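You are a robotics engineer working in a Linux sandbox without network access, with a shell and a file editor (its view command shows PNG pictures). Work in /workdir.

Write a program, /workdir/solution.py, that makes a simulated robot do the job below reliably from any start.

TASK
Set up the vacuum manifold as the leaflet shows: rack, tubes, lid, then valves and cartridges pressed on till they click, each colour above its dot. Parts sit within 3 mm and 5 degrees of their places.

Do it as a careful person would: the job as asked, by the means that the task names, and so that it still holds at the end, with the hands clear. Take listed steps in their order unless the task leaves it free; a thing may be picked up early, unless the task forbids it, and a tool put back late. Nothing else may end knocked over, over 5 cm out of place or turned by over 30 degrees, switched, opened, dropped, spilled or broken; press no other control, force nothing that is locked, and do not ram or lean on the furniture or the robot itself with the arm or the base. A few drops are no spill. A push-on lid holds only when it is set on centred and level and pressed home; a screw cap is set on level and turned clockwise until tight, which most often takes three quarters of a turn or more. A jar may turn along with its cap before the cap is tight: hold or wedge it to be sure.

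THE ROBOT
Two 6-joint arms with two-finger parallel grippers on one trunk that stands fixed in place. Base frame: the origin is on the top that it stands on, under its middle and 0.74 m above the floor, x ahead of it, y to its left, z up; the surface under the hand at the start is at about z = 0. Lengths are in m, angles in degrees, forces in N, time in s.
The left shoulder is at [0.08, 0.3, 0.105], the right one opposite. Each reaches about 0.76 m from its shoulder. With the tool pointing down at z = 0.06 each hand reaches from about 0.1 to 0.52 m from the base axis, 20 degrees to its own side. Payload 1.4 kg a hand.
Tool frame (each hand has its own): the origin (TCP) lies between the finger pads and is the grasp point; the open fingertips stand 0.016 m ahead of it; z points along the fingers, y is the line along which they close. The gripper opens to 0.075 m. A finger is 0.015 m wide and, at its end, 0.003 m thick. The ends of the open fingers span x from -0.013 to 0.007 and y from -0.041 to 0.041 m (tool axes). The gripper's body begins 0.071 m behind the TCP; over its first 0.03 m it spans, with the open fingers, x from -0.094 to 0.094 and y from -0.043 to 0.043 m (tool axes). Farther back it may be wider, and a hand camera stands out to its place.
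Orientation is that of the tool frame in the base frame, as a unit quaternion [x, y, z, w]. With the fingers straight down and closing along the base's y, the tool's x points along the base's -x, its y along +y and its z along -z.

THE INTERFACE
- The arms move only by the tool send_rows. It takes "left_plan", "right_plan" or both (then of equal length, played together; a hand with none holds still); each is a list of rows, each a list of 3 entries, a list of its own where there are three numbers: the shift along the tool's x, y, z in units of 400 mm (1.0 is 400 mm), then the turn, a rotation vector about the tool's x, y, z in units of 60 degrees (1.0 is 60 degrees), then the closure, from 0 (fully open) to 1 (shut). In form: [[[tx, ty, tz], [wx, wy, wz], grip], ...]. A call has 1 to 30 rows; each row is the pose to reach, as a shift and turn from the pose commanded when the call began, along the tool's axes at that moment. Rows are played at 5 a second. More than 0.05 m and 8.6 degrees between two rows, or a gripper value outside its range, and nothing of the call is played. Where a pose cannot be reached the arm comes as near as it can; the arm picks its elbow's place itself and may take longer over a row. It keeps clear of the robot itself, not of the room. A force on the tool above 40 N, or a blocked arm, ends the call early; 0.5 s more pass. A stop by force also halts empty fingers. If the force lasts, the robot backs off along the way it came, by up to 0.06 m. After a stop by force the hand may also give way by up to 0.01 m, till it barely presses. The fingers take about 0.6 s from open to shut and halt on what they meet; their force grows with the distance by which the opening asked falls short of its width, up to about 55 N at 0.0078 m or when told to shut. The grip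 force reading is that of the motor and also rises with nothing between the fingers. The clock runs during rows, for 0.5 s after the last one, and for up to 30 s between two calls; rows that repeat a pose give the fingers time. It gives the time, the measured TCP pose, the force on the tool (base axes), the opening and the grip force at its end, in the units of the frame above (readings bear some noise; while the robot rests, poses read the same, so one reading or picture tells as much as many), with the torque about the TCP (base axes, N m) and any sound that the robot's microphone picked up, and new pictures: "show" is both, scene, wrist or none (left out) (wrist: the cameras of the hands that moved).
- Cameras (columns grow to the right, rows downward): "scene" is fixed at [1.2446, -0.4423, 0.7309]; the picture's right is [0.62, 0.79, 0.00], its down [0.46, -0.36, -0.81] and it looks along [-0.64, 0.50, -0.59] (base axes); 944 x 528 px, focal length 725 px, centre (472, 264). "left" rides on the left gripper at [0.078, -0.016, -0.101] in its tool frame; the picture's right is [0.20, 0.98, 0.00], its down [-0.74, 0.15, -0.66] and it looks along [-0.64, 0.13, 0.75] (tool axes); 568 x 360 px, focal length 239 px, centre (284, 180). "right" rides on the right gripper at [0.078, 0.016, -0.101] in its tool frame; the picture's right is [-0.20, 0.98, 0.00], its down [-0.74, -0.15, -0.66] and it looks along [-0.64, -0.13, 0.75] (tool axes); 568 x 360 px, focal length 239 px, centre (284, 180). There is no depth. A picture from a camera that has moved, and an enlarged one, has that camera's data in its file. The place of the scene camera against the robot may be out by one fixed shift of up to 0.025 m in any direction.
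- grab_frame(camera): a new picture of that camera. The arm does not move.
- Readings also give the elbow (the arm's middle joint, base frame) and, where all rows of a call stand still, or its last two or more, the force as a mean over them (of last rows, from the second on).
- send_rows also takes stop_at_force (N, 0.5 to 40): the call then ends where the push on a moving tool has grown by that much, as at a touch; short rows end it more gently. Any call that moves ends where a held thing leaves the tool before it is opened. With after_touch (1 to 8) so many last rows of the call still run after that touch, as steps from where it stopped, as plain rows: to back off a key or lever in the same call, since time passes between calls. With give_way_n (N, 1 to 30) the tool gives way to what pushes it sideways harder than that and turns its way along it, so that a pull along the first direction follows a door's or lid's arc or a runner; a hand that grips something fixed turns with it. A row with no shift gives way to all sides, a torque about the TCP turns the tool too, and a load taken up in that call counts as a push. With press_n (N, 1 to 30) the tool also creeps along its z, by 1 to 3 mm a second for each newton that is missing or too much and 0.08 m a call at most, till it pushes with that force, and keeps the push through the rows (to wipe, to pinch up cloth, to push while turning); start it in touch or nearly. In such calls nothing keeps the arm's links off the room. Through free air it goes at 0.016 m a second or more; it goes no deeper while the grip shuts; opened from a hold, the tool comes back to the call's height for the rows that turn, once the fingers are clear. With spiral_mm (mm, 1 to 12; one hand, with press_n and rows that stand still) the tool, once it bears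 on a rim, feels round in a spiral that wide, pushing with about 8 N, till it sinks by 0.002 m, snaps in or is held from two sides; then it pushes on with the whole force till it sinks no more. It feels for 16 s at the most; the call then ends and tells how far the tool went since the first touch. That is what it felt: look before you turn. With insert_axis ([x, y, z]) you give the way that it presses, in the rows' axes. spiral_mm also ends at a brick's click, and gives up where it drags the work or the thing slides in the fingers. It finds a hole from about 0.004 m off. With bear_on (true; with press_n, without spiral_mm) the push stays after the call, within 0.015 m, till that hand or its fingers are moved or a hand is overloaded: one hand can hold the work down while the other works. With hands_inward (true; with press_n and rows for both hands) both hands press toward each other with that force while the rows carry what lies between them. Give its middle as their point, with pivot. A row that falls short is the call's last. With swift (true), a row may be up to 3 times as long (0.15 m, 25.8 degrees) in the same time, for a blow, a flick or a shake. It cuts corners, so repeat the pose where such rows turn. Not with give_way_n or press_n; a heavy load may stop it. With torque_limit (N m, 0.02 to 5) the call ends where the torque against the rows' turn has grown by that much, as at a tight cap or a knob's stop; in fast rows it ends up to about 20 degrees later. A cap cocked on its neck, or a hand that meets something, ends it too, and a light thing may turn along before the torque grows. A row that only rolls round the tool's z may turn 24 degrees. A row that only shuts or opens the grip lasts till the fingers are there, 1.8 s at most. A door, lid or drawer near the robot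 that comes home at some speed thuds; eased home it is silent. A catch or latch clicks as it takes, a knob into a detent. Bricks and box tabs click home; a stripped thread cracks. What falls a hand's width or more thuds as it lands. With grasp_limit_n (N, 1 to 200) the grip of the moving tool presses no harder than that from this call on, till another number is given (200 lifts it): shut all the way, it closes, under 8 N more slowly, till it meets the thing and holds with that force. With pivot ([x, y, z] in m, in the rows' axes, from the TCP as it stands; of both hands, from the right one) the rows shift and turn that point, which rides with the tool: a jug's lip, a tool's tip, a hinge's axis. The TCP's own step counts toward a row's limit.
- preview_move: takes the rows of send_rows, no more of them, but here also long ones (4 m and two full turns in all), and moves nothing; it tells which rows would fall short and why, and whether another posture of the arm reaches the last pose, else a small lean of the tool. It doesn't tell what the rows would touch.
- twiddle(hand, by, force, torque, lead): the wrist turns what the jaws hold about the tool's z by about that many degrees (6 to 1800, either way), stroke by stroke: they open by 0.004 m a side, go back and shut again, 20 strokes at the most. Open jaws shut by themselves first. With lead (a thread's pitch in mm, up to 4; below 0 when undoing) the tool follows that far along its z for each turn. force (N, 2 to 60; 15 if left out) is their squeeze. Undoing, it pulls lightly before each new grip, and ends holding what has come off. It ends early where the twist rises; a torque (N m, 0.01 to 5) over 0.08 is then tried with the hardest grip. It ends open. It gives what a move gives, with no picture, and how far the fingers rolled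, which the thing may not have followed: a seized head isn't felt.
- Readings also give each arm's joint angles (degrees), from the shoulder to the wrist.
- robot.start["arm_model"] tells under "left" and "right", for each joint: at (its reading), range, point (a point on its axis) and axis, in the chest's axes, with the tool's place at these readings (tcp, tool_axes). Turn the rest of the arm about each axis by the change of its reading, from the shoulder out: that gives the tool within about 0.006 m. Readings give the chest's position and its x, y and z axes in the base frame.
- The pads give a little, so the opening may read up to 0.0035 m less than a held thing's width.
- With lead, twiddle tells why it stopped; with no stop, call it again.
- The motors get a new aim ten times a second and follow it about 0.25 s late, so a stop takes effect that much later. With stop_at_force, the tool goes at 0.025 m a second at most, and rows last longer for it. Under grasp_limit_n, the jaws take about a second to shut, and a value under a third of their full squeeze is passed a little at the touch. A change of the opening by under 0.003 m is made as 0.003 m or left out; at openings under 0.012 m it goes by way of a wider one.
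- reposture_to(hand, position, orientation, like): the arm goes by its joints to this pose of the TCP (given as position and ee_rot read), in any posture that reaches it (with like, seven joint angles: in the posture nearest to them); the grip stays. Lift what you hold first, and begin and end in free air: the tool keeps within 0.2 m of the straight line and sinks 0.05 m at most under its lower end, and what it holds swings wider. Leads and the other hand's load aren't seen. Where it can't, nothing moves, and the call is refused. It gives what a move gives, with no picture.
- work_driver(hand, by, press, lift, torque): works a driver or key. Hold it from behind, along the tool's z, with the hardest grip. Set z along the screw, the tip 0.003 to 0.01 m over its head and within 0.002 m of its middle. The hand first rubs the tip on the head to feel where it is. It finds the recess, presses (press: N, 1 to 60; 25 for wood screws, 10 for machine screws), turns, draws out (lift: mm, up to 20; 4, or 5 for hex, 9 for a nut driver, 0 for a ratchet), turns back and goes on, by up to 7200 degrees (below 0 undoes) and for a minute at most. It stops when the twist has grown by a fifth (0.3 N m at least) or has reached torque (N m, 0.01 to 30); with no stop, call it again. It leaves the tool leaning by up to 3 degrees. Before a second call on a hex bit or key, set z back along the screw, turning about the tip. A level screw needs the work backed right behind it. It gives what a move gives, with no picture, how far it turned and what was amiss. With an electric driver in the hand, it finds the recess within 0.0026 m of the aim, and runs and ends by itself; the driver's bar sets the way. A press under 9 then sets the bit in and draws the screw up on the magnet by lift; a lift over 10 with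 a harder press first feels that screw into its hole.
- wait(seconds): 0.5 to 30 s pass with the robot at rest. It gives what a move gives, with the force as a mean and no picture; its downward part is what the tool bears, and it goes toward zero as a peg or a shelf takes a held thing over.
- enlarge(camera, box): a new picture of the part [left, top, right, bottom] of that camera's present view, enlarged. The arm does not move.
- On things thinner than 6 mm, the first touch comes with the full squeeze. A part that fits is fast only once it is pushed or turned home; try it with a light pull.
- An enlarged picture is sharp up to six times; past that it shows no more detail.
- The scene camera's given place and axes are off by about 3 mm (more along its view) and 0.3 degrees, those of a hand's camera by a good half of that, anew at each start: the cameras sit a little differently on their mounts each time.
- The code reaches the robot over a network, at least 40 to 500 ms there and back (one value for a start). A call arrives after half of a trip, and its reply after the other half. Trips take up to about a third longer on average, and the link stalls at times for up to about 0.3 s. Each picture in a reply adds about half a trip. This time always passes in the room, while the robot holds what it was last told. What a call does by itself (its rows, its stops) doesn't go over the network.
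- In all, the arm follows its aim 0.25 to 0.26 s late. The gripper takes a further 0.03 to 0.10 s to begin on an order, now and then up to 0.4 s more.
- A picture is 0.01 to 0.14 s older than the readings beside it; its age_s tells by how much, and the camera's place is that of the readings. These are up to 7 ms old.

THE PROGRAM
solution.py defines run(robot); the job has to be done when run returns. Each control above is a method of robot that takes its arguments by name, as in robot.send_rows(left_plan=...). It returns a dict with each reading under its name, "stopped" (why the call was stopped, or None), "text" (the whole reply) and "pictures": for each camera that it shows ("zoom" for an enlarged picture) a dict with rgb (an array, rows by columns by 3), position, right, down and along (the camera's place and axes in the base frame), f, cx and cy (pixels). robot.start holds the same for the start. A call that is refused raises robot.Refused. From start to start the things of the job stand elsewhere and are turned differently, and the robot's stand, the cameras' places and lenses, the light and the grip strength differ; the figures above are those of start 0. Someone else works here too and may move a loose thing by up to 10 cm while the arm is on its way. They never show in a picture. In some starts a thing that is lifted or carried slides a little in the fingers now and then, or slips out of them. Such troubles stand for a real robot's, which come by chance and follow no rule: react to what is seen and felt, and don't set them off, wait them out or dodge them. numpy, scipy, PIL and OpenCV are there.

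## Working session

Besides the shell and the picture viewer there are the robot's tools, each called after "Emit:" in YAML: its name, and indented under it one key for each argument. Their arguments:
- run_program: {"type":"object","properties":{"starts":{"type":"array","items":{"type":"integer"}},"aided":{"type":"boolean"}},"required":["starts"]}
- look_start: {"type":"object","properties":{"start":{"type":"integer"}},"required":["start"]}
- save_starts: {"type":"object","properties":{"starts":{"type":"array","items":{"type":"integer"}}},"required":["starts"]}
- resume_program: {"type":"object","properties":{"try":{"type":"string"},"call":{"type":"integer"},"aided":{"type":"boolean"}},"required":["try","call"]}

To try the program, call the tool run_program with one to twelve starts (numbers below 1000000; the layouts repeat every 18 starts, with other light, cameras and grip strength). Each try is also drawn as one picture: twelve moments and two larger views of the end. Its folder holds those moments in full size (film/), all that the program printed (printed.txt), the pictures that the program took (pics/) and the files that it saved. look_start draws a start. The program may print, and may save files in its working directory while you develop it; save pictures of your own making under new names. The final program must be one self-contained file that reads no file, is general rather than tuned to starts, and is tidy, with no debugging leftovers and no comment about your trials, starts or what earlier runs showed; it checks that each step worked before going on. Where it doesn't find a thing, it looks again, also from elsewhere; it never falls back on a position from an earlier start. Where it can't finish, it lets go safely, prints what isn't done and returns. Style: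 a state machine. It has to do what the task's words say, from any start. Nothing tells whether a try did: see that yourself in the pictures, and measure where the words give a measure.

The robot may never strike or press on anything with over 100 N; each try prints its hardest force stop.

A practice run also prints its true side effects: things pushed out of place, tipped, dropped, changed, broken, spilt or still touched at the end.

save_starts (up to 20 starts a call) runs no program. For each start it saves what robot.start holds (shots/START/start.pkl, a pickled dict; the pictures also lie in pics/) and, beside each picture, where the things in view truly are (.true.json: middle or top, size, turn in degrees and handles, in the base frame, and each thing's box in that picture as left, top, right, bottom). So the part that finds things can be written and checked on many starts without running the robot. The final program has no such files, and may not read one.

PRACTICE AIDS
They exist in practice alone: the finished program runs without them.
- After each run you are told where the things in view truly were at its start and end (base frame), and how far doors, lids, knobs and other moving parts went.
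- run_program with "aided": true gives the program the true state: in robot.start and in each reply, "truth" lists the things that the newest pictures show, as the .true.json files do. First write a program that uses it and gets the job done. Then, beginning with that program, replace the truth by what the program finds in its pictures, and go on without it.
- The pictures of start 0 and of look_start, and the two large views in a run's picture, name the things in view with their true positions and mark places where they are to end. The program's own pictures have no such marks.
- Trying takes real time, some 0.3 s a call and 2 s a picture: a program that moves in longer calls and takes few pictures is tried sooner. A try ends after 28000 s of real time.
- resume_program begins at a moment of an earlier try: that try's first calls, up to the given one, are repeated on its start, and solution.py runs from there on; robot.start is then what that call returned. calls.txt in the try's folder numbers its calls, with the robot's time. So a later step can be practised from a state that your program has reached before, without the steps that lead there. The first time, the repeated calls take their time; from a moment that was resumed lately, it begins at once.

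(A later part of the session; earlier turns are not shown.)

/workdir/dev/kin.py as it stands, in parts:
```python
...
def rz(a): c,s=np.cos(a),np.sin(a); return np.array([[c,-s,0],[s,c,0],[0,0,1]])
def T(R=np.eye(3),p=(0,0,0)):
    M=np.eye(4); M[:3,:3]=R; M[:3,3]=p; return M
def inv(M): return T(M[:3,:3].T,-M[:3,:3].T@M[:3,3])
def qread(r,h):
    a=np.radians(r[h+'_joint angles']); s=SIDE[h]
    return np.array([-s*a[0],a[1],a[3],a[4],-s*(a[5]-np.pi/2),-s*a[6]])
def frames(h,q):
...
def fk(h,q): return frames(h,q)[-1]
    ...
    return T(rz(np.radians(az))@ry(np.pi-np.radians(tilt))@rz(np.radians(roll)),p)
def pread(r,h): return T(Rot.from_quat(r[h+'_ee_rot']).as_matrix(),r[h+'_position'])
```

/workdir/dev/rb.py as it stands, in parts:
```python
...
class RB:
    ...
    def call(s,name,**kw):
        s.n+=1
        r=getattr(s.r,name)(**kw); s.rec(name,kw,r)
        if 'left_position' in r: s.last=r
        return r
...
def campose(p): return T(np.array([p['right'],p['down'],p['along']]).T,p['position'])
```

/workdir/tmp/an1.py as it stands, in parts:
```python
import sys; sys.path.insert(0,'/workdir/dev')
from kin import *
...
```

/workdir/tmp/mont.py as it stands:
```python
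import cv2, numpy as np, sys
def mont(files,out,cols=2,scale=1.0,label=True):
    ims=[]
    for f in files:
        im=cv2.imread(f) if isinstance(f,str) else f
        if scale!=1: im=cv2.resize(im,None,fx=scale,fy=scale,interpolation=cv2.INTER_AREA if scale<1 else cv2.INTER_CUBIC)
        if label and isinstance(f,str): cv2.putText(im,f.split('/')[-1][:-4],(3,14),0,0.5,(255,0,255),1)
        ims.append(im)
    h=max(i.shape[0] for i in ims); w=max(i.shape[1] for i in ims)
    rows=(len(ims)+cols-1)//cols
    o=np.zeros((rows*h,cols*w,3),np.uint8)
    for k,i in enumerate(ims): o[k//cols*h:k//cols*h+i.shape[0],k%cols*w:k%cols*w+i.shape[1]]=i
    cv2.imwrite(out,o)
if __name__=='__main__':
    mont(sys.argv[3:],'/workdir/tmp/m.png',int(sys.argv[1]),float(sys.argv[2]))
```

View /workdir/tmp/m.png

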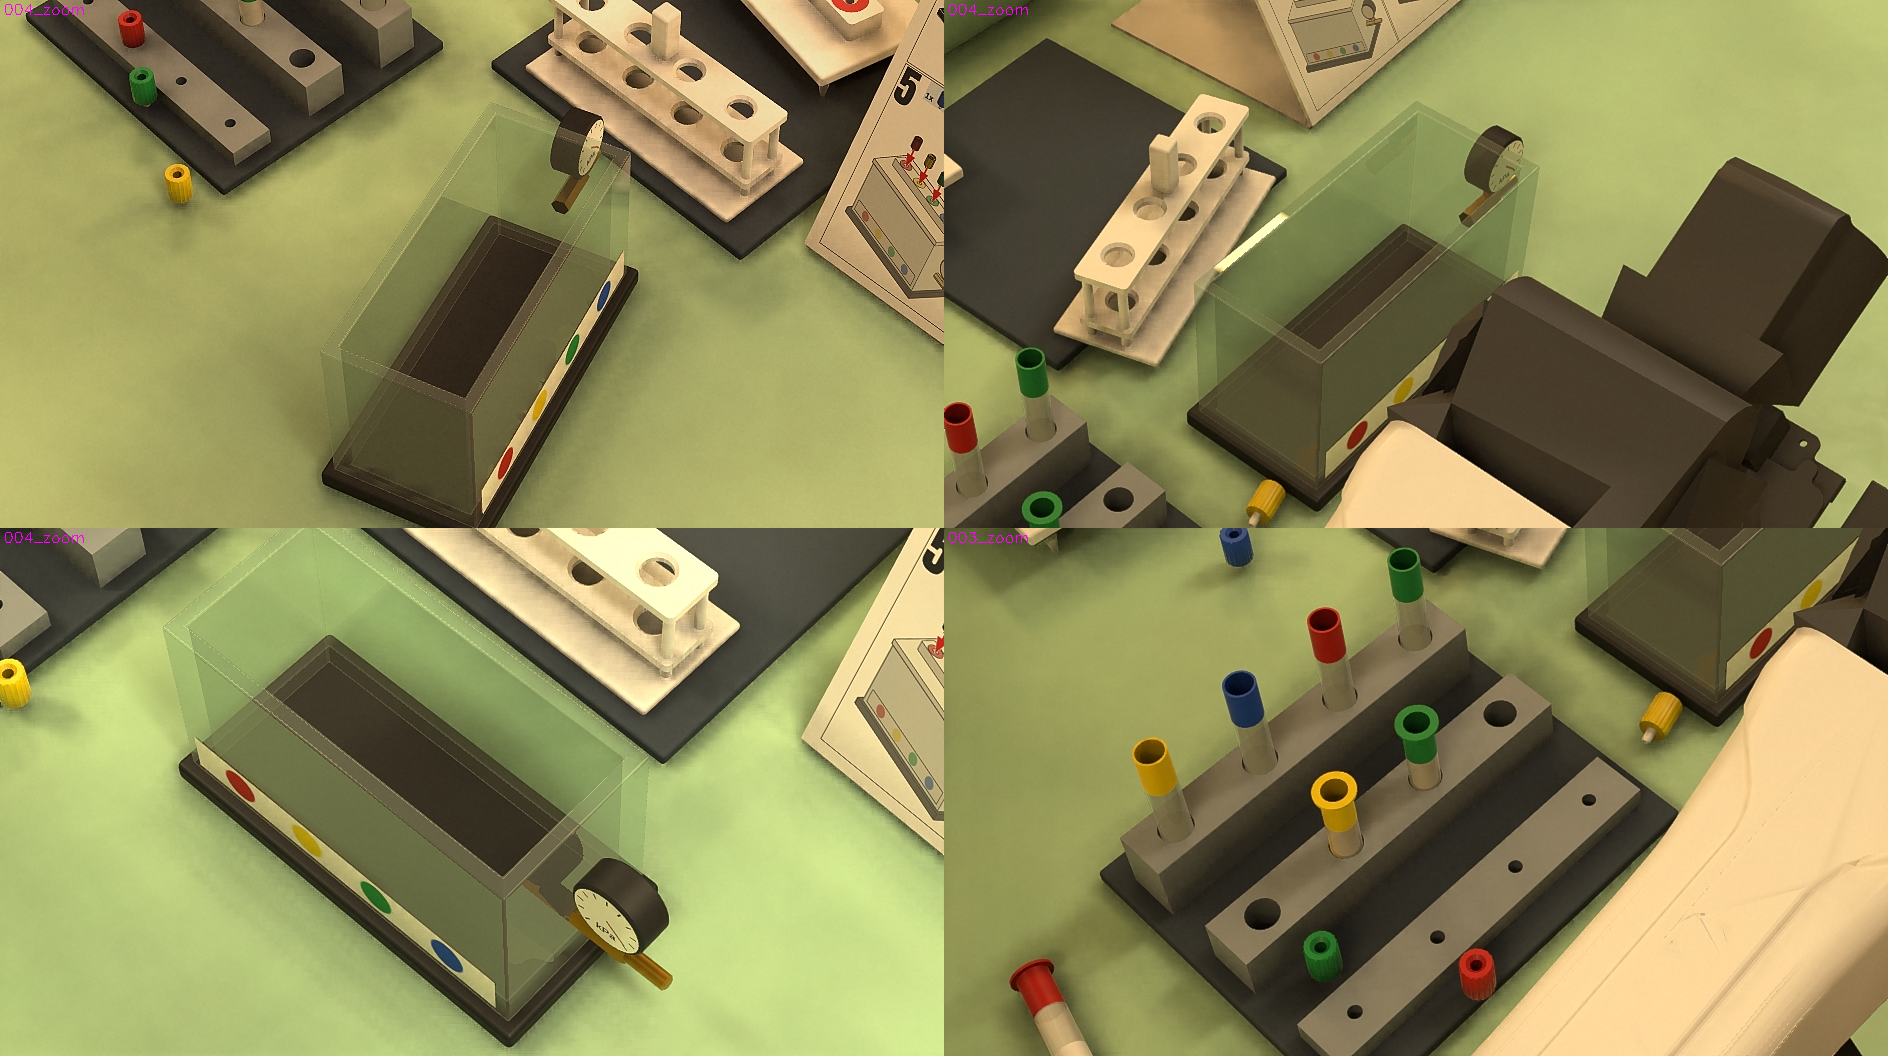

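```bash
cd /workdir; cat > tmp/geo.py <<'E'
import sys; sys.path.insert(0,'/workdir/dev')
from kin import *
import json,re
from scipy.optimize import least_squares
A='runs/002_start0/pics/%03d_zoom.json'
obs=[]
def add(cam,f,obj,off,s):
    for it in s.split(';'):
        e,uv=it.split('='); obs.append((cam,json.load(open(f)),obj,e.strip(),np.array(eval(uv))-off))
add(0,A%5,'s0',(0,0),'-78,62,108=527,52;-26,62,108=619,121;26,62,108=716,195;78,62,108=820,273;-26,0,82=438,271;26,0,82=532,351;-78,0,hc=368,328;-78,-62,hv=186,447;-rl,-rw,hc=290,316;-rl,rw,hc=378,282;-rl,62-rw,ht=469,217;-px,-py,6=44,476;78,62,ht=832,462')
add(0,A%6,'s0',(944,0),'-78,-62,hv=1070,87;-26,-62,hv=1155,168;26,-62,hv=1243,253;78,-62,hv=1337,344;78,0,hc=1529,211;-rl,-62-rw,hv=991,72;-rl,-62+rw,hv=1082,37;rl,-62+rw,hv=1427,362;rl,-62-rw,hv=1332,405;rl,-62-rw,8=1338,438;rl,rw,hc=1619,230;rl,-rw,hc=1524,270;rl,-rw,8=1534,350;rl,62-rw,ht=1716,157')
add(0,A%9,'t0',(944,528),'bx,by,0=1196,806;-bx,by,0=1439,1051;-bx,-by,0=1607,958;bx,-by,bh=1353,722;ox,oy,124=1196,623;ox,-oy,124=1346,559;-ox,oy,124=1442,841;-ix,iy,124=1444,828;-ox,oy,bh=1442,1021;ix,-iy,124=1345,570')
add(0,A%10,'l0',(0,1056),'-1.5*sp,0,53=374,1164;-.5*sp,0,53=468,1223;.5*sp,0,53=567,1285;1.5*sp,0,53=671,1350;-104,-48,lt=187,1208;-104,48,lt=401,1112;104,-48,lt=643,1518;104,-48,lb=643,1537;bl,-bw,53=686,1397;bl,bw,53=748,1364;-bl,-bw,53=304,1152;-bl,bw,53=365,1126;bl,-bw,lt=684,1441;nx,-ny,0=634,1567')
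add(0,A%11,'r0',(944,1056),'-1.5*sp,0,rt=1276,1139;.5*sp,0,rt=1448,1261;1.5*sp,0,rt=1541,1326;tl,-tw,rt=1555,1385;tl,tw,rt=1637,1339;-tl,-tw,rt=1191,1124;-tl,tw,rt=1270,1089;tl,-tw,rb=1555,1400;hx,-hy,98=1410,1147;-hx,hy,98=1405,1118;-hx,-hy,98=1376,1131;hx,hy,98=1437,1135;hx,-hy,rt=1410,1246;92.5,-36.5,0=1504,1560;92.5,36.5,r0=1669,1461;-92.5,-36.5,r0=1147,1276;tl,-tw,rm=1549,1484;.5*sp,0,rm=1446,1359;-.5*sp,0,rm=1357,1295;qx,-qy,r0=1545,1508')
B='runs/004_start%d/pics/%03d_zoom.json'
add(9,B%(9,4),'t9',(0,528),'-bx,-by,0=179,774;bx,-by,0=509,1049;-bx,by,bh=330,633;-ox,-oy,124=163,628;ox,-oy,124=503,898;ix,-iy,124=505,877;-ix,-iy,124=188,628;ox,oy,124=648,760;ix,iy,124=622,759;ox,-oy,bh=508,1019;-1.5*sp,-oy,dz=240,786;-.5*sp,-oy,dz=307,840;.5*sp,-oy,dz=376,897;1.5*sp,-oy,dz=447,956;-ll,-oy,l1=195,737;ll,-oy,l1=495,984;ll,-oy,l0=497,1008;gx,-gy,gz=606,921;ge,0,pz=667,983')
add(8,B%(8,4),'t8',(0,0),'-bx,by,0=322,483;bx,by,bh=491,215;ox,oy,124=492,101;-ox,oy,124=321,353;-ox,-oy,124=470,414;-ix,-iy,124=465,398;-ix,iy,124=339,347;ox,-oy,124=631,151;-1.5*sp,-oy,dz=505,463;-.5*sp,-oy,dz=539,405;.5*sp,-oy,dz=572,349;1.5*sp,-oy,dz=604,296;gx,-gy,gz=592,145;bx,-by,0=637,279;ox,0,pz=560,205')
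add(13,B%(13,4),'t13',(944,0),'-bx,by,0=1187,420;-bx,-by,0=1315,513;bx,by,bh=1405,224;ox,oy,124=1417,101;-ox,oy,124=1194,287;-ox,-oy,124=1321,364;-ix,-iy,124=1318,349;ox,-oy,124=1540,168;-1.5*sp,-oy,dz=1357,435;gx,-gy,gz=1506,166;ox,0,pz=1466,218')
add(13,B%(13,3),'s13',(944,528),'-78,62,108=1150,752;-26,62,108=1239,684;26,62,108=1324,620;78,62,108=1404,560;-26,0,82=1334,790;26,0,82=1416,722;-78,0,hc=1262,914;78,0,hc=1500,713;-78,-62,hv=1354,1012;78,-62,hv=1589,800;-px,py,6=1100,874;px,-py,6=1678,812')
P=dict(hc=38,hv=20,ht=48,rl=95,rw=13,px=105,py=88,bx=108,by=52,bh=10,ox=102,oy=46,ix=96,iy=40,sp=44,lt=35,lb=27,bl=82,bw=11,nx=92,ny=36,rt=65,rb=60,rm=30,r0=4,tl=88,tw=16,hx=7,hy=6,qx=80,qy=11,dz=24,ll=96,l1=35,l0=12,gx=130,gy=9,gz=100,ge=154,pz=70)
O=dict(s0=(289,17,0,0),t0=(595,37.2,0,178),l0=(550,295,8,0),r0=(550,172,8,0),t9=(605,16.2,0,2),t8=(620.9,-49.6,0,110),t13=(561,1.2,0,2),s13=(290,20,0,0))
cams=[0,8,9,13]; n=len(P)
def res(x):
    v=dict(zip(P,x[:n])); r=[]
    for cam,c,o,e,uv in obs:
        d=x[n+6*cams.index(cam):][:6]; oo=x[n+24+3*list(O).index(o):][:3]
        p=rz(np.radians(O[o][3]+oo[2]))@np.array(eval(e,v),float)+O[o][:3]+np.r_[oo[:2],0]
        R=Rot.from_rotvec(d[3:],degrees=True).as_matrix()@np.array([c['right'],c['down'],c['along']]).T
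        q=R.T@(p-1000*np.array(c['position'])-d[:3]); r+=list(c['f']*q[:2]/q[2]+[c['cx'],c['cy']]-uv)
    return np.r_[r,x[n:n+24]/np.tile([10,10,10,.4,.4,.4],4),x[n+24:]/0.3]
s=least_squares(res,np.r_[list(P.values()),np.zeros(24+3*len(O))],loss='soft_l1')
print({k:round(float(v),1) for k,v in zip(P,s.x)}); print(s.x[n:n+24].reshape(4,6).round(2)); r=s.fun[:2*len(obs)].reshape(-1,2)
print(r.std(),[(o[2],o[3],a.round(1)) for o,a in zip(obs,r) if abs(a).max()>2.5])
E
python3 tmp/geo.py; python3 tmp/mont.py 4 0.8 runs/004_start9/pics/0{0,1}*_left.png
```

```text
{'hc': 35.7, 'hv': 19.7, 'ht': 45.7, 'rl': 99.9, 'rw': 14.7, 'px': 109.9, 'py': 94.3, 'bx': 107.1, 'by': 50.8, 'bh': 11.1, 'ox': 101.4, 'oy': 45.4, 'ix': 93.7, 'iy': 38.1, 'sp': 44.0, 'lt': 35.7, 'lb': 28.2, 'bl': 85.4, 'bw': 13.2, 'nx': 89.5, 'ny': 32.6, 'rt': 60.3, 'rb': 54.5, 'rm': 20.1, 'r0': 3.4, 'tl': 90.7, 'tw': 17.2, 'hx': 7.6, 'hy': 5.6, 'qx': 84.4, 'qy': 11.5, 'dz': 29.3, 'll': 95.4, 'l1': 40.5, 'l0': 16.8, 'gx': 126.1, 'gy': 9.0, 'gz': 85.9, 'ge': 154.2, 'pz': 52.1}
[[-12.88  -3.     7.19  -0.05   0.09  -0.19]
 [-14.68  -1.26   8.71  -0.3    0.28  -0.17]
 [  5.43   3.02  14.41   0.14  -0.56   0.05]
 [ 14.92 -10.66  10.25  -0.17   0.1    0.26]]
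1.0983217972621204 [('s0', 'rl,-62-rw,8', array([-3.1,  1.3])), ('t0', 'bx,by,0', array([0.5, 2.7])), ('t0', 'ox,oy,124', array([-0.2, -3.1])), ('t0', '-ix,iy,124', array([ 1.2, -4.1])), ('l0', 'bl,-bw,lt', array([-3.1,  1.5])), ('r0', 'tl,tw,rt', array([-0.6,  3.1])), ('r0', 'hx,-hy,98', array([0.2, 3.3])), ('r0', '-hx,-hy,98', array([ 2.9, -2. ])), ('r0', 'hx,hy,98', array([-0.2,  2.7])), ('r0', 'hx,-hy,rt', array([-3.6, -0.2])), ('t9', '-bx,by,bh', array([-2.8,  0.3])), ('t9', 'ox,-oy,124', array([0.6, 2.5])), ('t9', 'ix,-iy,124', array([-3.1,  0.4])), ('t9', 'ox,-oy,bh', array([-1.4,  3. ])), ('t13', '-bx,by,0', array([0.2, 3.6])), ('t13', '-ox,oy,124', array([-0. , -4.6]))]
```

View /workdir/tmp/m.png

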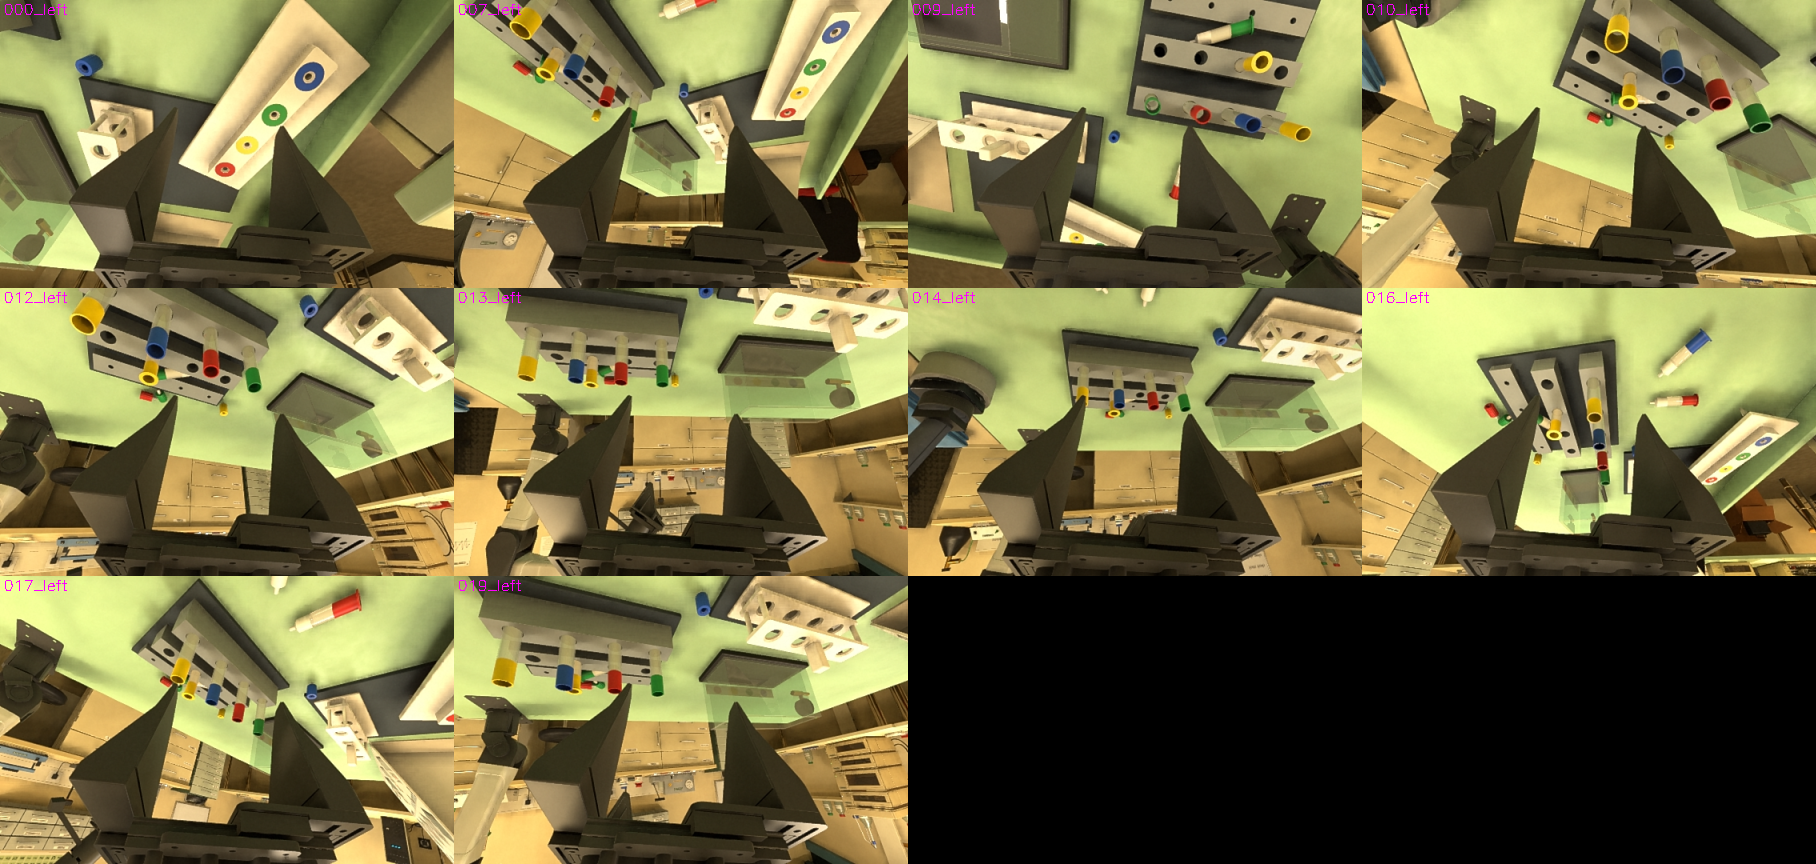

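```bash
cd /workdir; cat > tmp/grid.py <<'E'
import cv2,numpy as np
def crop(f,box,s,step=20):
    im=cv2.imread(f)[box[1]:box[3],box[0]:box[2]]
    im=(255*(im/255.)**0.55).astype(np.uint8)
    im=cv2.resize(im,None,fx=s,fy=s,interpolation=cv2.INTER_CUBIC)
    return im
a=crop('runs/003_start1/pics/000_right.png',(80,120,520,340),2)
b=crop('runs/003_start1/pics/005_right.png',(80,120,520,340),2)
c=crop('runs/003_start1/pics/006_zoom.png',(280,70,720,430),2)
d=crop('runs/003_start1/pics/003_zoom.png',(280,60,720,450),2)[:780]
o=np.zeros((440+780,1760,3),np.uint8); o[:440,:880]=a; o[:440,880:]=b; o[440:440+720,:880]=c; o[440:,880:]=d
cv2.imwrite('tmp/m.png',o)
E
python3 tmp/grid.py; python3 -c "
import pickle
L=pickle.load(open('runs/003_start1/log.pkl','rb'))
print([(l['n'],l['r'].get('right_gripper_width')) for l in L[:8]])"
```

```text
[(0, 0.075), (1, 0.075), (2, 0.075), (3, None), (4, None), (5, 0.0153), (6, None), (7, None)]
```

View /workdir/tmp/m.png

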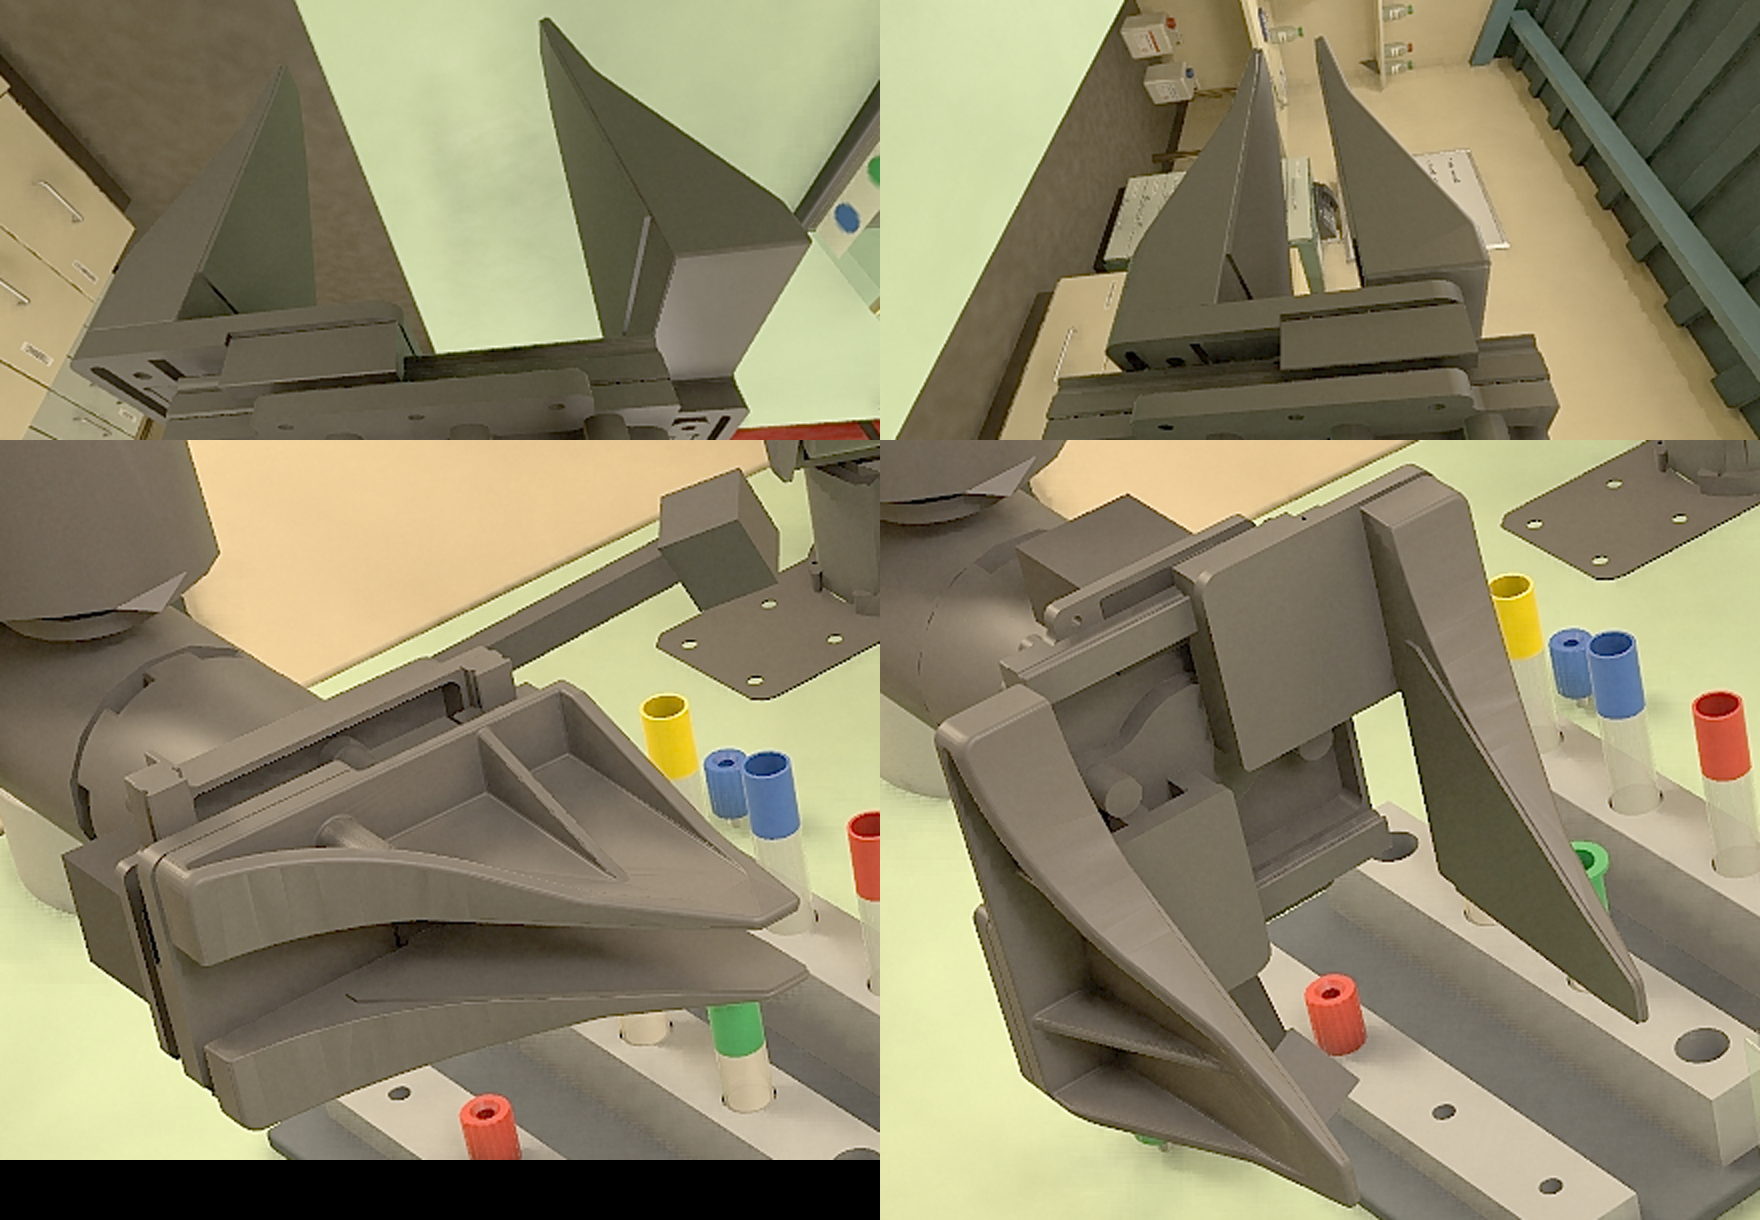

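```bash
cd /workdir; cat > tmp/geo2.py <<'E'
import sys; sys.path.insert(0,'/workdir/dev')
from rb import *
import json
np.set_printoptions(precision=1,suppress=True,linewidth=170)
L=pickle.load(open('runs/003_start1/log.pkl','rb'))
def ray(pic,H,uv):
    C=inv(H)@campose(pic); return C[:3,3]*1000, C[:3,:3]@[(uv[0]-pic['cx'])/pic['f'],(uv[1]-pic['cy'])/pic['f'],1]
H=lambda n: fk('right',qread(L[n]['r'],'right'))
A=lambda u,v: ray(L[0]['r']['pictures']['right'],H(0),(80+u/2,120+v/2))
B=lambda u,v: ray(L[5]['r']['pictures']['right'],H(5),(80+(u-880)/2,120+v/2))
def on(r,y,k=1): return r[0]+r[1]*(y-r[0][k])/r[1][k]
def tri(a,b,s):
    o1=a[0]-[0,s*37.5,0]; o2=b[0]-[0,s*7.65,0]; t=np.linalg.lstsq(np.c_[a[1],-b[1]],o2-o1,rcond=None)[0]; return o1+t[0]*a[1],np.linalg.norm(o1+t[0]*a[1]-o2-t[1]*b[1]).round(2)
for n,a,b,s in [('tip',(543,20),(1320,38),1),('inner base',(677,258),(1364,281),1),('outer base',(810,240),(1489,263),1),('knee',(597,72),(1352,92),1),('knee2',(777,198),(1470,222),1),('tip',(283,66),(1257,50),-1),('outer',(88,330),(1118,316),-1),('knee2',(130,258),(1142,245),-1),('knee',(243,145),(1228,130),-1),('notch',(200,274),(1228,255),-1),('plate',(72,360),(1107,345),-1),('plate2',(228,338),(1280,318),-1),('plate3',(221,386),(1283,368),-1)]:
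    print(n,*tri(A(*a),B(*b),s),on(A(*a),s*37.5))
for p in [(283,66),(297,92),(305,190),(316,303),(178,320),(230,193)]: print('L',on(A(*p),-37.5))
pic=L[6]['r']['pictures']['zoom']; C=lambda u,v: ray(pic,H(5),(280+u/2,70+(v-440)/2))
s=np.sign(C(0,0)[0][1]); print('side',s)
for p in [(205,966),(300,938),(400,921),(500,920),(600,924),(700,928),(765,928),(798,908)]: print('U',on(C(*p),s*7.65))
for p in [(205,1048),(228,1066),(300,1035),(400,1012),(500,1003),(600,1002),(700,1000),(770,992),(807,968)]: print('D',on(C(*p),-s*7.65))
for p in [(185,878),(160,858),(565,680),(595,700)]: print('O',on(C(*p),s*32))
for p in [(128,778),(150,800),(492,648),(512,662)]: print('rail',on(C(*p),s*42))
for p in [(718,535),(660,497),(740,468),(778,583),(700,610),(480,640)]: print('cam',on(C(*p),17))
for p in [(63,853),(120,860),(310,690),(185,612)]: print('misc',on(C(*p),s*15))
E
python3 tmp/geo2.py
```

```text
tip [ 3.1  3.2 18.4] 2.06 [13.1 37.5  2.2]
inner base [  5.9   6.9 -61.3] 1.85 [ 23.7  37.5 -71.6]
outer base [  4.3  27.1 -59.8] 2.05 [ 45.7  37.5 -84.1]
knee [  4.    9.8 -10.1] 2.08 [ 27.6  37.5 -39.9]
knee2 [  5.5  26.1 -52.4] 1.97 [ 45.6  37.5 -80.4]
tip [ 2.8 -0.5 19.2] 1.71 [  3.5 -37.5  18. ]
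outer [  3.9 -21.5 -61.7] 1.74 [ 24.8 -37.5 -73.4]
knee2 [  2.8 -21.4 -45.8] 1.3 [ 23.9 -37.5 -61.9]
knee [-2.4 -8.3 -8.9] 1.64 [  8.2 -37.5 -21.4]
notch [  4.3  -2.  -52.8] 2.32 [  6.8 -37.5 -54.5]
plate [  3.1 -22.5 -66.6] 2.04 [ 24.9 -37.5 -77.2]
plate2 [  4.6   8.1 -66.2] 2.54 [ -8.2 -37.5 -59.8]
plate3 [  3.    8.3 -73.2] 2.44 [-10.4 -37.5 -67.9]
L [  3.5 -37.5  18. ]
L [ -7.9 -37.5  19.4]
L [-27.3 -37.5  -5.6]
L [-49.1 -37.5 -31.3]
L [  8.2 -37.5 -64. ]
L [  6.7 -37.5 -34.8]
side 1.0
U [-111.8    7.6  -55.9]
U [-93.3   7.6 -50. ]
U [-76.2   7.6 -39.9]
U [-62.3   7.6 -24.7]
U [-49.5   7.6  -8. ]
U [-36.8   7.6   8.6]
U [-27.9   7.6  18.7]
U [-18.7   7.6  18.1]
D [-118.1   -7.6  -51.8]
D [-118.5   -7.6  -43. ]
D [-102.8   -7.6  -41.2]
D [-84.5  -7.6 -32.6]
D [-68.9  -7.7 -19.7]
D [-55.   -7.6  -4.5]
D [-40.8  -7.6  10.5]
D [-29.4  -7.6  19.2]
D [-18.6  -7.6  18.3]
O [-113.3   32.   -51.4]
O [-112.6   32.   -61.4]
O [-16.5  32.  -57.5]
O [-17.4  32.  -45.9]
rail [-107.6   42.   -77. ]
rail [-109.2   42.   -66.4]
rail [-28.   42.  -65.1]
rail [-28.7  42.  -57.1]
cam [  62.9   17.  -107.4]
cam [  65.7   17.  -133. ]
cam [  88.3   17.  -130.4]
cam [ 57.4  17.  -78.6]
cam [ 37.3  17.  -82.1]
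cam [  -4.5   17.  -108.6]
misc [-113.1   15.  -103.5]
misc [-106.8   15.   -92.3]
misc [ -41.1   15.  -121.6]
misc [ -40.   15. -173.]
```

```bash
mkdir -p /workdir/src && cd /workdir/src && cat > 10_geometry.py <<'E'
"""Sets up a vacuum manifold: rack, tubes, lid, valves and cartridges.

The program keeps a solid model of the bench.  Every picture is matched against that model, and
one Kalman filter turns the matches into the places of the things, the errors of the cameras and
the errors of the arms.  Grasps and paths are searched in the same model.  A state machine takes
the parts in the leaflet's order and checks each one before it goes on.
Units are metres, radians and newtons; poses are 4 x 4 matrices.
"""
import itertools

import cv2
import numpy as np
from scipy import ndimage
from scipy.spatial import ConvexHull
from scipy.spatial.transform import Rotation

MM = 0.001
DEG = np.pi / 180
UP = np.array([0.0, 0.0, 1.0])


# ---------------------------------------------------------------------------------------------
# Poses
# ---------------------------------------------------------------------------------------------

def turn(axis, angle):
    """Rotation(s) about a coordinate axis, as poses."""
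    angle = np.asarray(angle, float)
    pose = np.zeros(angle.shape + (4, 4))
    i, j = (axis + 1) % 3, (axis + 2) % 3
    pose[..., axis, axis] = pose[..., 3, 3] = 1
    pose[..., i, i] = pose[..., j, j] = np.cos(angle)
    pose[..., j, i] = np.sin(angle)
    pose[..., i, j] = -pose[..., j, i]
    return pose


def shift(x=0.0, y=0.0, z=0.0):
    """Translation(s), as poses."""
    x, y, z = np.broadcast_arrays(x, y, z)
    pose = np.zeros(x.shape + (4, 4)) + np.eye(4)
    pose[..., 0, 3], pose[..., 1, 3], pose[..., 2, 3] = x, y, z
    return pose


def inverse(pose):
    out = np.zeros(pose.shape)
    out[..., :3, :3] = np.swapaxes(pose[..., :3, :3], -1, -2)
    out[..., :3, 3:] = -out[..., :3, :3] @ pose[..., :3, 3:]
    out[..., 3, 3] = 1
    return out


def carry(pose, points):
    """Points (n x 3, or one) of a frame, expressed in its parent."""
    points = np.asarray(points, float)
    if points.ndim == 1:
        return pose[..., :3, :3] @ points + pose[..., :3, 3]
    return points @ np.swapaxes(pose[..., :3, :3], -1, -2) + pose[..., None, :3, 3]


def nudge(twist):
    """Pose(s) from a shift and a rotation vector."""
    twist = np.asarray(twist, float)
    pose = shift(twist[..., 0], twist[..., 1], twist[..., 2])
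    pose[..., :3, :3] = Rotation.from_rotvec(twist[..., 3:]).as_matrix()
    return pose


def twist_of(pose):
    return np.concatenate([pose[..., :3, 3], Rotation.from_matrix(pose[..., :3, :3]).as_rotvec()], -1)


def adjoint(pose):
    """Maps twists of a frame to twists of its parent."""
    out = np.zeros((6, 6))
    out[:3, :3] = out[3:, 3:] = pose[:3, :3]
    out[:3, 3:] = np.cross(pose[:3, 3], pose[:3, :3].T).T
    return out


def norm(vectors):
    return np.linalg.norm(vectors, axis=-1)


def unit(vectors):
    return vectors / np.maximum(norm(vectors), 1e-12)[..., None]


def wrap(angle):
    return (angle + np.pi) % (2 * np.pi) - np.pi


def yaw_of(pose):
    return np.arctan2(pose[..., 1, 0], pose[..., 0, 0])


def lean_of(pose):
    return np.arccos(np.clip(pose[..., 2, 2], -1, 1))


def flat(x, y, z, yaw):
    return shift(x, y, z) @ turn(2, yaw)


def grid(*axes):
    """All combinations of the values, one array an axis."""
    return [a.ravel() for a in np.meshgrid(*axes, indexing="ij")]


# ---------------------------------------------------------------------------------------------
# Arm kinematics (joint angles are counted alike for both arms)
# ---------------------------------------------------------------------------------------------

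SIDES = {"left": 1, "right": -1}
SHOULDER = {hand: np.array([0.06, 0.3 * side, 0.105]) for hand, side in SIDES.items()}
JOINT_AXES = (2, 1, 1, 1, 0, 2)
LINKS = np.array([[0.02, 0, 0], [0, 0, 0.264], [-0.06, 0, 0.245], [0, 0, 0.074], [0, 0, 0],
                  [0.044, 0, 0.1664]])
JOINT_LOW = np.array([-148, -88, 2, -88, -88, -118]) * DEG
JOINT_HIGH = np.array([148, 118, 175, 88, 88, 118]) * DEG
LINK_MASSES = (0.0, 1.47, 0.98, 0.47, 0.40, 0.55)
LINK_CENTRES = np.array([[0, 0, 0], [0, 0, 0.13], [-0.054, 0, 0.122], [-0.05, 0, 0.058],
                         [0, 0, 0.004], [0, 0, 0.075]])


def other(hand):
    return "left" if hand == "right" else "right"


def link_poses(hand, joints):
    """Poses of the six links and of the tool."""
    pose, poses = shift(*SHOULDER[hand]), []
    for k, axis in enumerate(JOINT_AXES):
        poses.append(pose @ turn(axis, joints[..., k]))
        pose = poses[-1] @ shift(*LINKS[k])
    return poses + [pose]


def tool_pose(hand, joints):
    return link_poses(hand, joints)[-1]


def solve_joints(hand, pose):
    """Joint angles for tool pose(s); NaN beyond the arm's length.  Ranges are not checked."""
    wrist = carry(pose, -LINKS[5]) - SHOULDER[hand]
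    swing = np.arctan2(wrist[..., 1], wrist[..., 0])
    in_plane = turn(2, -swing) @ pose
    side = -np.arcsin(np.clip(in_plane[..., 1, 2], -1, 1))
    pitch = np.arctan2(in_plane[..., 0, 2], in_plane[..., 2, 2]) % (2 * np.pi)
    out = np.hypot(wrist[..., 0], wrist[..., 1]) - LINKS[0, 0] - LINKS[3, 2] * np.sin(pitch)
    high = wrist[..., 2] - LINKS[3, 2] * np.cos(pitch)
    upper, fore = norm(LINKS[1]), norm(LINKS[2])
    cosine = (out ** 2 + high ** 2 - upper ** 2 - fore ** 2) / (2 * upper * fore)
    bend = np.arccos(np.where(np.abs(cosine) <= 1, cosine, np.nan))
    lift = np.arctan2(out, high) - np.arctan2(fore * np.sin(bend), upper + fore * np.cos(bend))
    elbow = bend + np.arctan2(-LINKS[2, 0], LINKS[2, 2])
    roll = yaw_of(turn(0, -side) @ turn(1, -pitch) @ in_plane)
    return np.stack([swing, lift, elbow, pitch - lift - elbow, side, roll], -1)


def joint_twists(hand, joints):
    """Twist of the tool about the base origin for each joint (6 x 6)."""
    poses = link_poses(hand, joints)
    axes = np.array([poses[k][:3, axis] for k, axis in enumerate(JOINT_AXES)])
    points = np.array([pose[:3, 3] for pose in poses[:6]])
    return np.hstack([np.cross(points, axes), axes]).T


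def force_torques(hand, joints, point, force):
    """Torques that a force at a point of the tool puts on the joints."""
    return joint_twists(hand, joints).T @ np.concatenate([force, np.cross(point, force)])


def weight_torques(hand, joints):
    """Torques that the arm's own weight puts on the joints."""
    poses, twists, torques = link_poses(hand, joints), joint_twists(hand, joints), np.zeros(6)
    for k, (mass, centre) in enumerate(zip(LINK_MASSES, LINK_CENTRES)):
        weight = -9.81 * mass * UP
        wrench = np.concatenate([weight, np.cross(carry(poses[k], centre), weight)])
        torques[:k + 1] += wrench @ twists[:, :k + 1]
    return torques
E
cat > 20_shapes.py <<'E'


# ---------------------------------------------------------------------------------------------
# Solid models (dimensions in mm)
# ---------------------------------------------------------------------------------------------

COLOURS = ("red", "yellow", "green", "blue")
PAINTS = {  # colour of a face that looks up, in a picture balanced on the bench; opacity
    "unknown": ((110, 95, 60), 1), "bench": ((165, 185, 100), 1), "dark": ((48, 46, 38), 1),
    "grey": ((128, 120, 90), 1), "white": ((245, 222, 165), 1), "red": ((190, 42, 25), 1),
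    "yellow": ((230, 180, 25), 1), "green": ((48, 125, 42), 1), "blue": ((48, 76, 125), 1),
    "hand": ((58, 52, 40), 1), "glass": ((130, 155, 100), 0.22), "clear": ((225, 205, 150), 0.25),
    "milky": ((235, 205, 145), 0.5)}
PAINT = {name: k for k, name in enumerate(PAINTS)}
PAINT_RGB = np.array([rgb for rgb, _ in PAINTS.values()], float)
PAINT_OPACITY = np.array([opacity for _, opacity in PAINTS.values()], float)


class Hull:
    """A convex solid.  Its lines (start, end, radius) are the edges that pictures are matched on."""

    def __init__(self, corners, paint, lines=(), hard=True):
        corners = np.array(corners, float) * MM
        self.planes = np.unique(ConvexHull(corners).equations.round(7), axis=0)
        self.centre = (corners.min(0) + corners.max(0)) / 2
        self.reach = norm(corners - self.centre).max()
        self.paint, self.hard = PAINT[paint], hard
        self.lines = [(np.array(a) * MM, np.array(b) * MM, radius * MM) for a, b, radius in lines]
        self.circles = []

    def hit(self, origin, rays):
        """Distance along each ray to the solid (inf for a miss) and the normal there."""
        slope = rays @ self.planes[:, :3].T
        slope[np.abs(slope) < 1e-12] = 1e-12
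        reach = -(self.planes[:, :3] @ origin + self.planes[:, 3]) / slope
        entries = np.where(slope < 0, reach, -np.inf)
        near, far = entries.max(1), np.where(slope > 0, reach, np.inf).min(1)
        return np.where((near < far) & (near > 0), near, np.inf), self.planes[entries.argmax(1), :3]

    def distance(self, points):
        return (points @ self.planes[:, :3].T + self.planes[:, 3]).max(-1)


class Box(Hull):
    def __init__(self, x, y, z, paint, bevel=0.0, traced=True, hard=True):
        spans = [(-s, s) if np.isscalar(s) else s for s in (x, y, z)]
        core = np.array(list(itertools.product(*[(a + bevel, b - bevel) for a, b in spans])))
        lines = [(core[i], core[i | bit], bevel) for i in range(8) for bit in (1, 2, 4) if not i & bit]
        super().__init__(list(itertools.product(*spans)), paint, lines if traced else (), hard)
        self.half = np.ptp(spans, axis=1) * MM / 2

    def distance(self, points):
        beyond = np.abs(points - self.centre) - self.half
        return norm(np.maximum(beyond, 0)) + np.minimum(beyond.max(-1), 0)


class Rod:
    """A cylinder between two points."""

    def __init__(self, start, end, radius, paint, traced=True, hard=True):
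        start, end = np.array(start, float) * MM, np.array(end, float) * MM
        self.centre, self.axis = (start + end) / 2, unit(end - start)
        self.half, self.radius = norm(end - start) / 2, radius * MM
        self.reach = np.hypot(self.half, self.radius)
        self.paint, self.hard = PAINT[paint], hard
        thick = self.half > 0.3 * MM
        self.lines = [(start, end, self.radius)] if traced and thick else []
        self.circles = [(point, self.axis, self.radius) for point in (end, start)[:1 + thick] if traced]

    def hit(self, origin, rays):
        origin = origin - self.centre
        height, climb = origin @ self.axis, rays @ self.axis
        climb[np.abs(climb) < 1e-12] = 1e-12
        start, drift = origin - height * self.axis, rays - climb[:, None] * self.axis
        a, b = (drift ** 2).sum(1) + 1e-15, drift @ start
        square = b ** 2 - a * (start @ start - self.radius ** 2)
        root = np.sqrt(np.maximum(square, 0))
        cap, wall = (-np.sign(climb) * self.half - height) / climb, (-b - root) / a
        near = np.maximum(cap, wall)
        far = np.minimum((np.sign(climb) * self.half - height) / climb, (root - b) / a)
        normal = np.where((cap > wall)[:, None], -np.sign(climb)[:, None] * self.axis,
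                          (start + wall[:, None] * drift) / self.radius)
        return np.where((square > 0) & (near < far) & (near > 0), near, np.inf), normal

    def distance(self, points):
        points = points - self.centre
        height = points @ self.axis
        radial = np.sqrt(np.maximum((points ** 2).sum(-1) - height ** 2, 0)) - self.radius
        axial = np.abs(height) - self.half
        return np.hypot(np.maximum(radial, 0), np.maximum(axial, 0)) + np.minimum(np.maximum(radial, axial), 0)


def post(x, y, low, high, radius, paint, **options):
    return Rod((x, y, low), (x, y, high), radius, paint, **options)


def disc(x, y, z, radius, paint, traced=True):
    return post(x, y, z, z + 0.05, radius, paint, traced=traced, hard=False)


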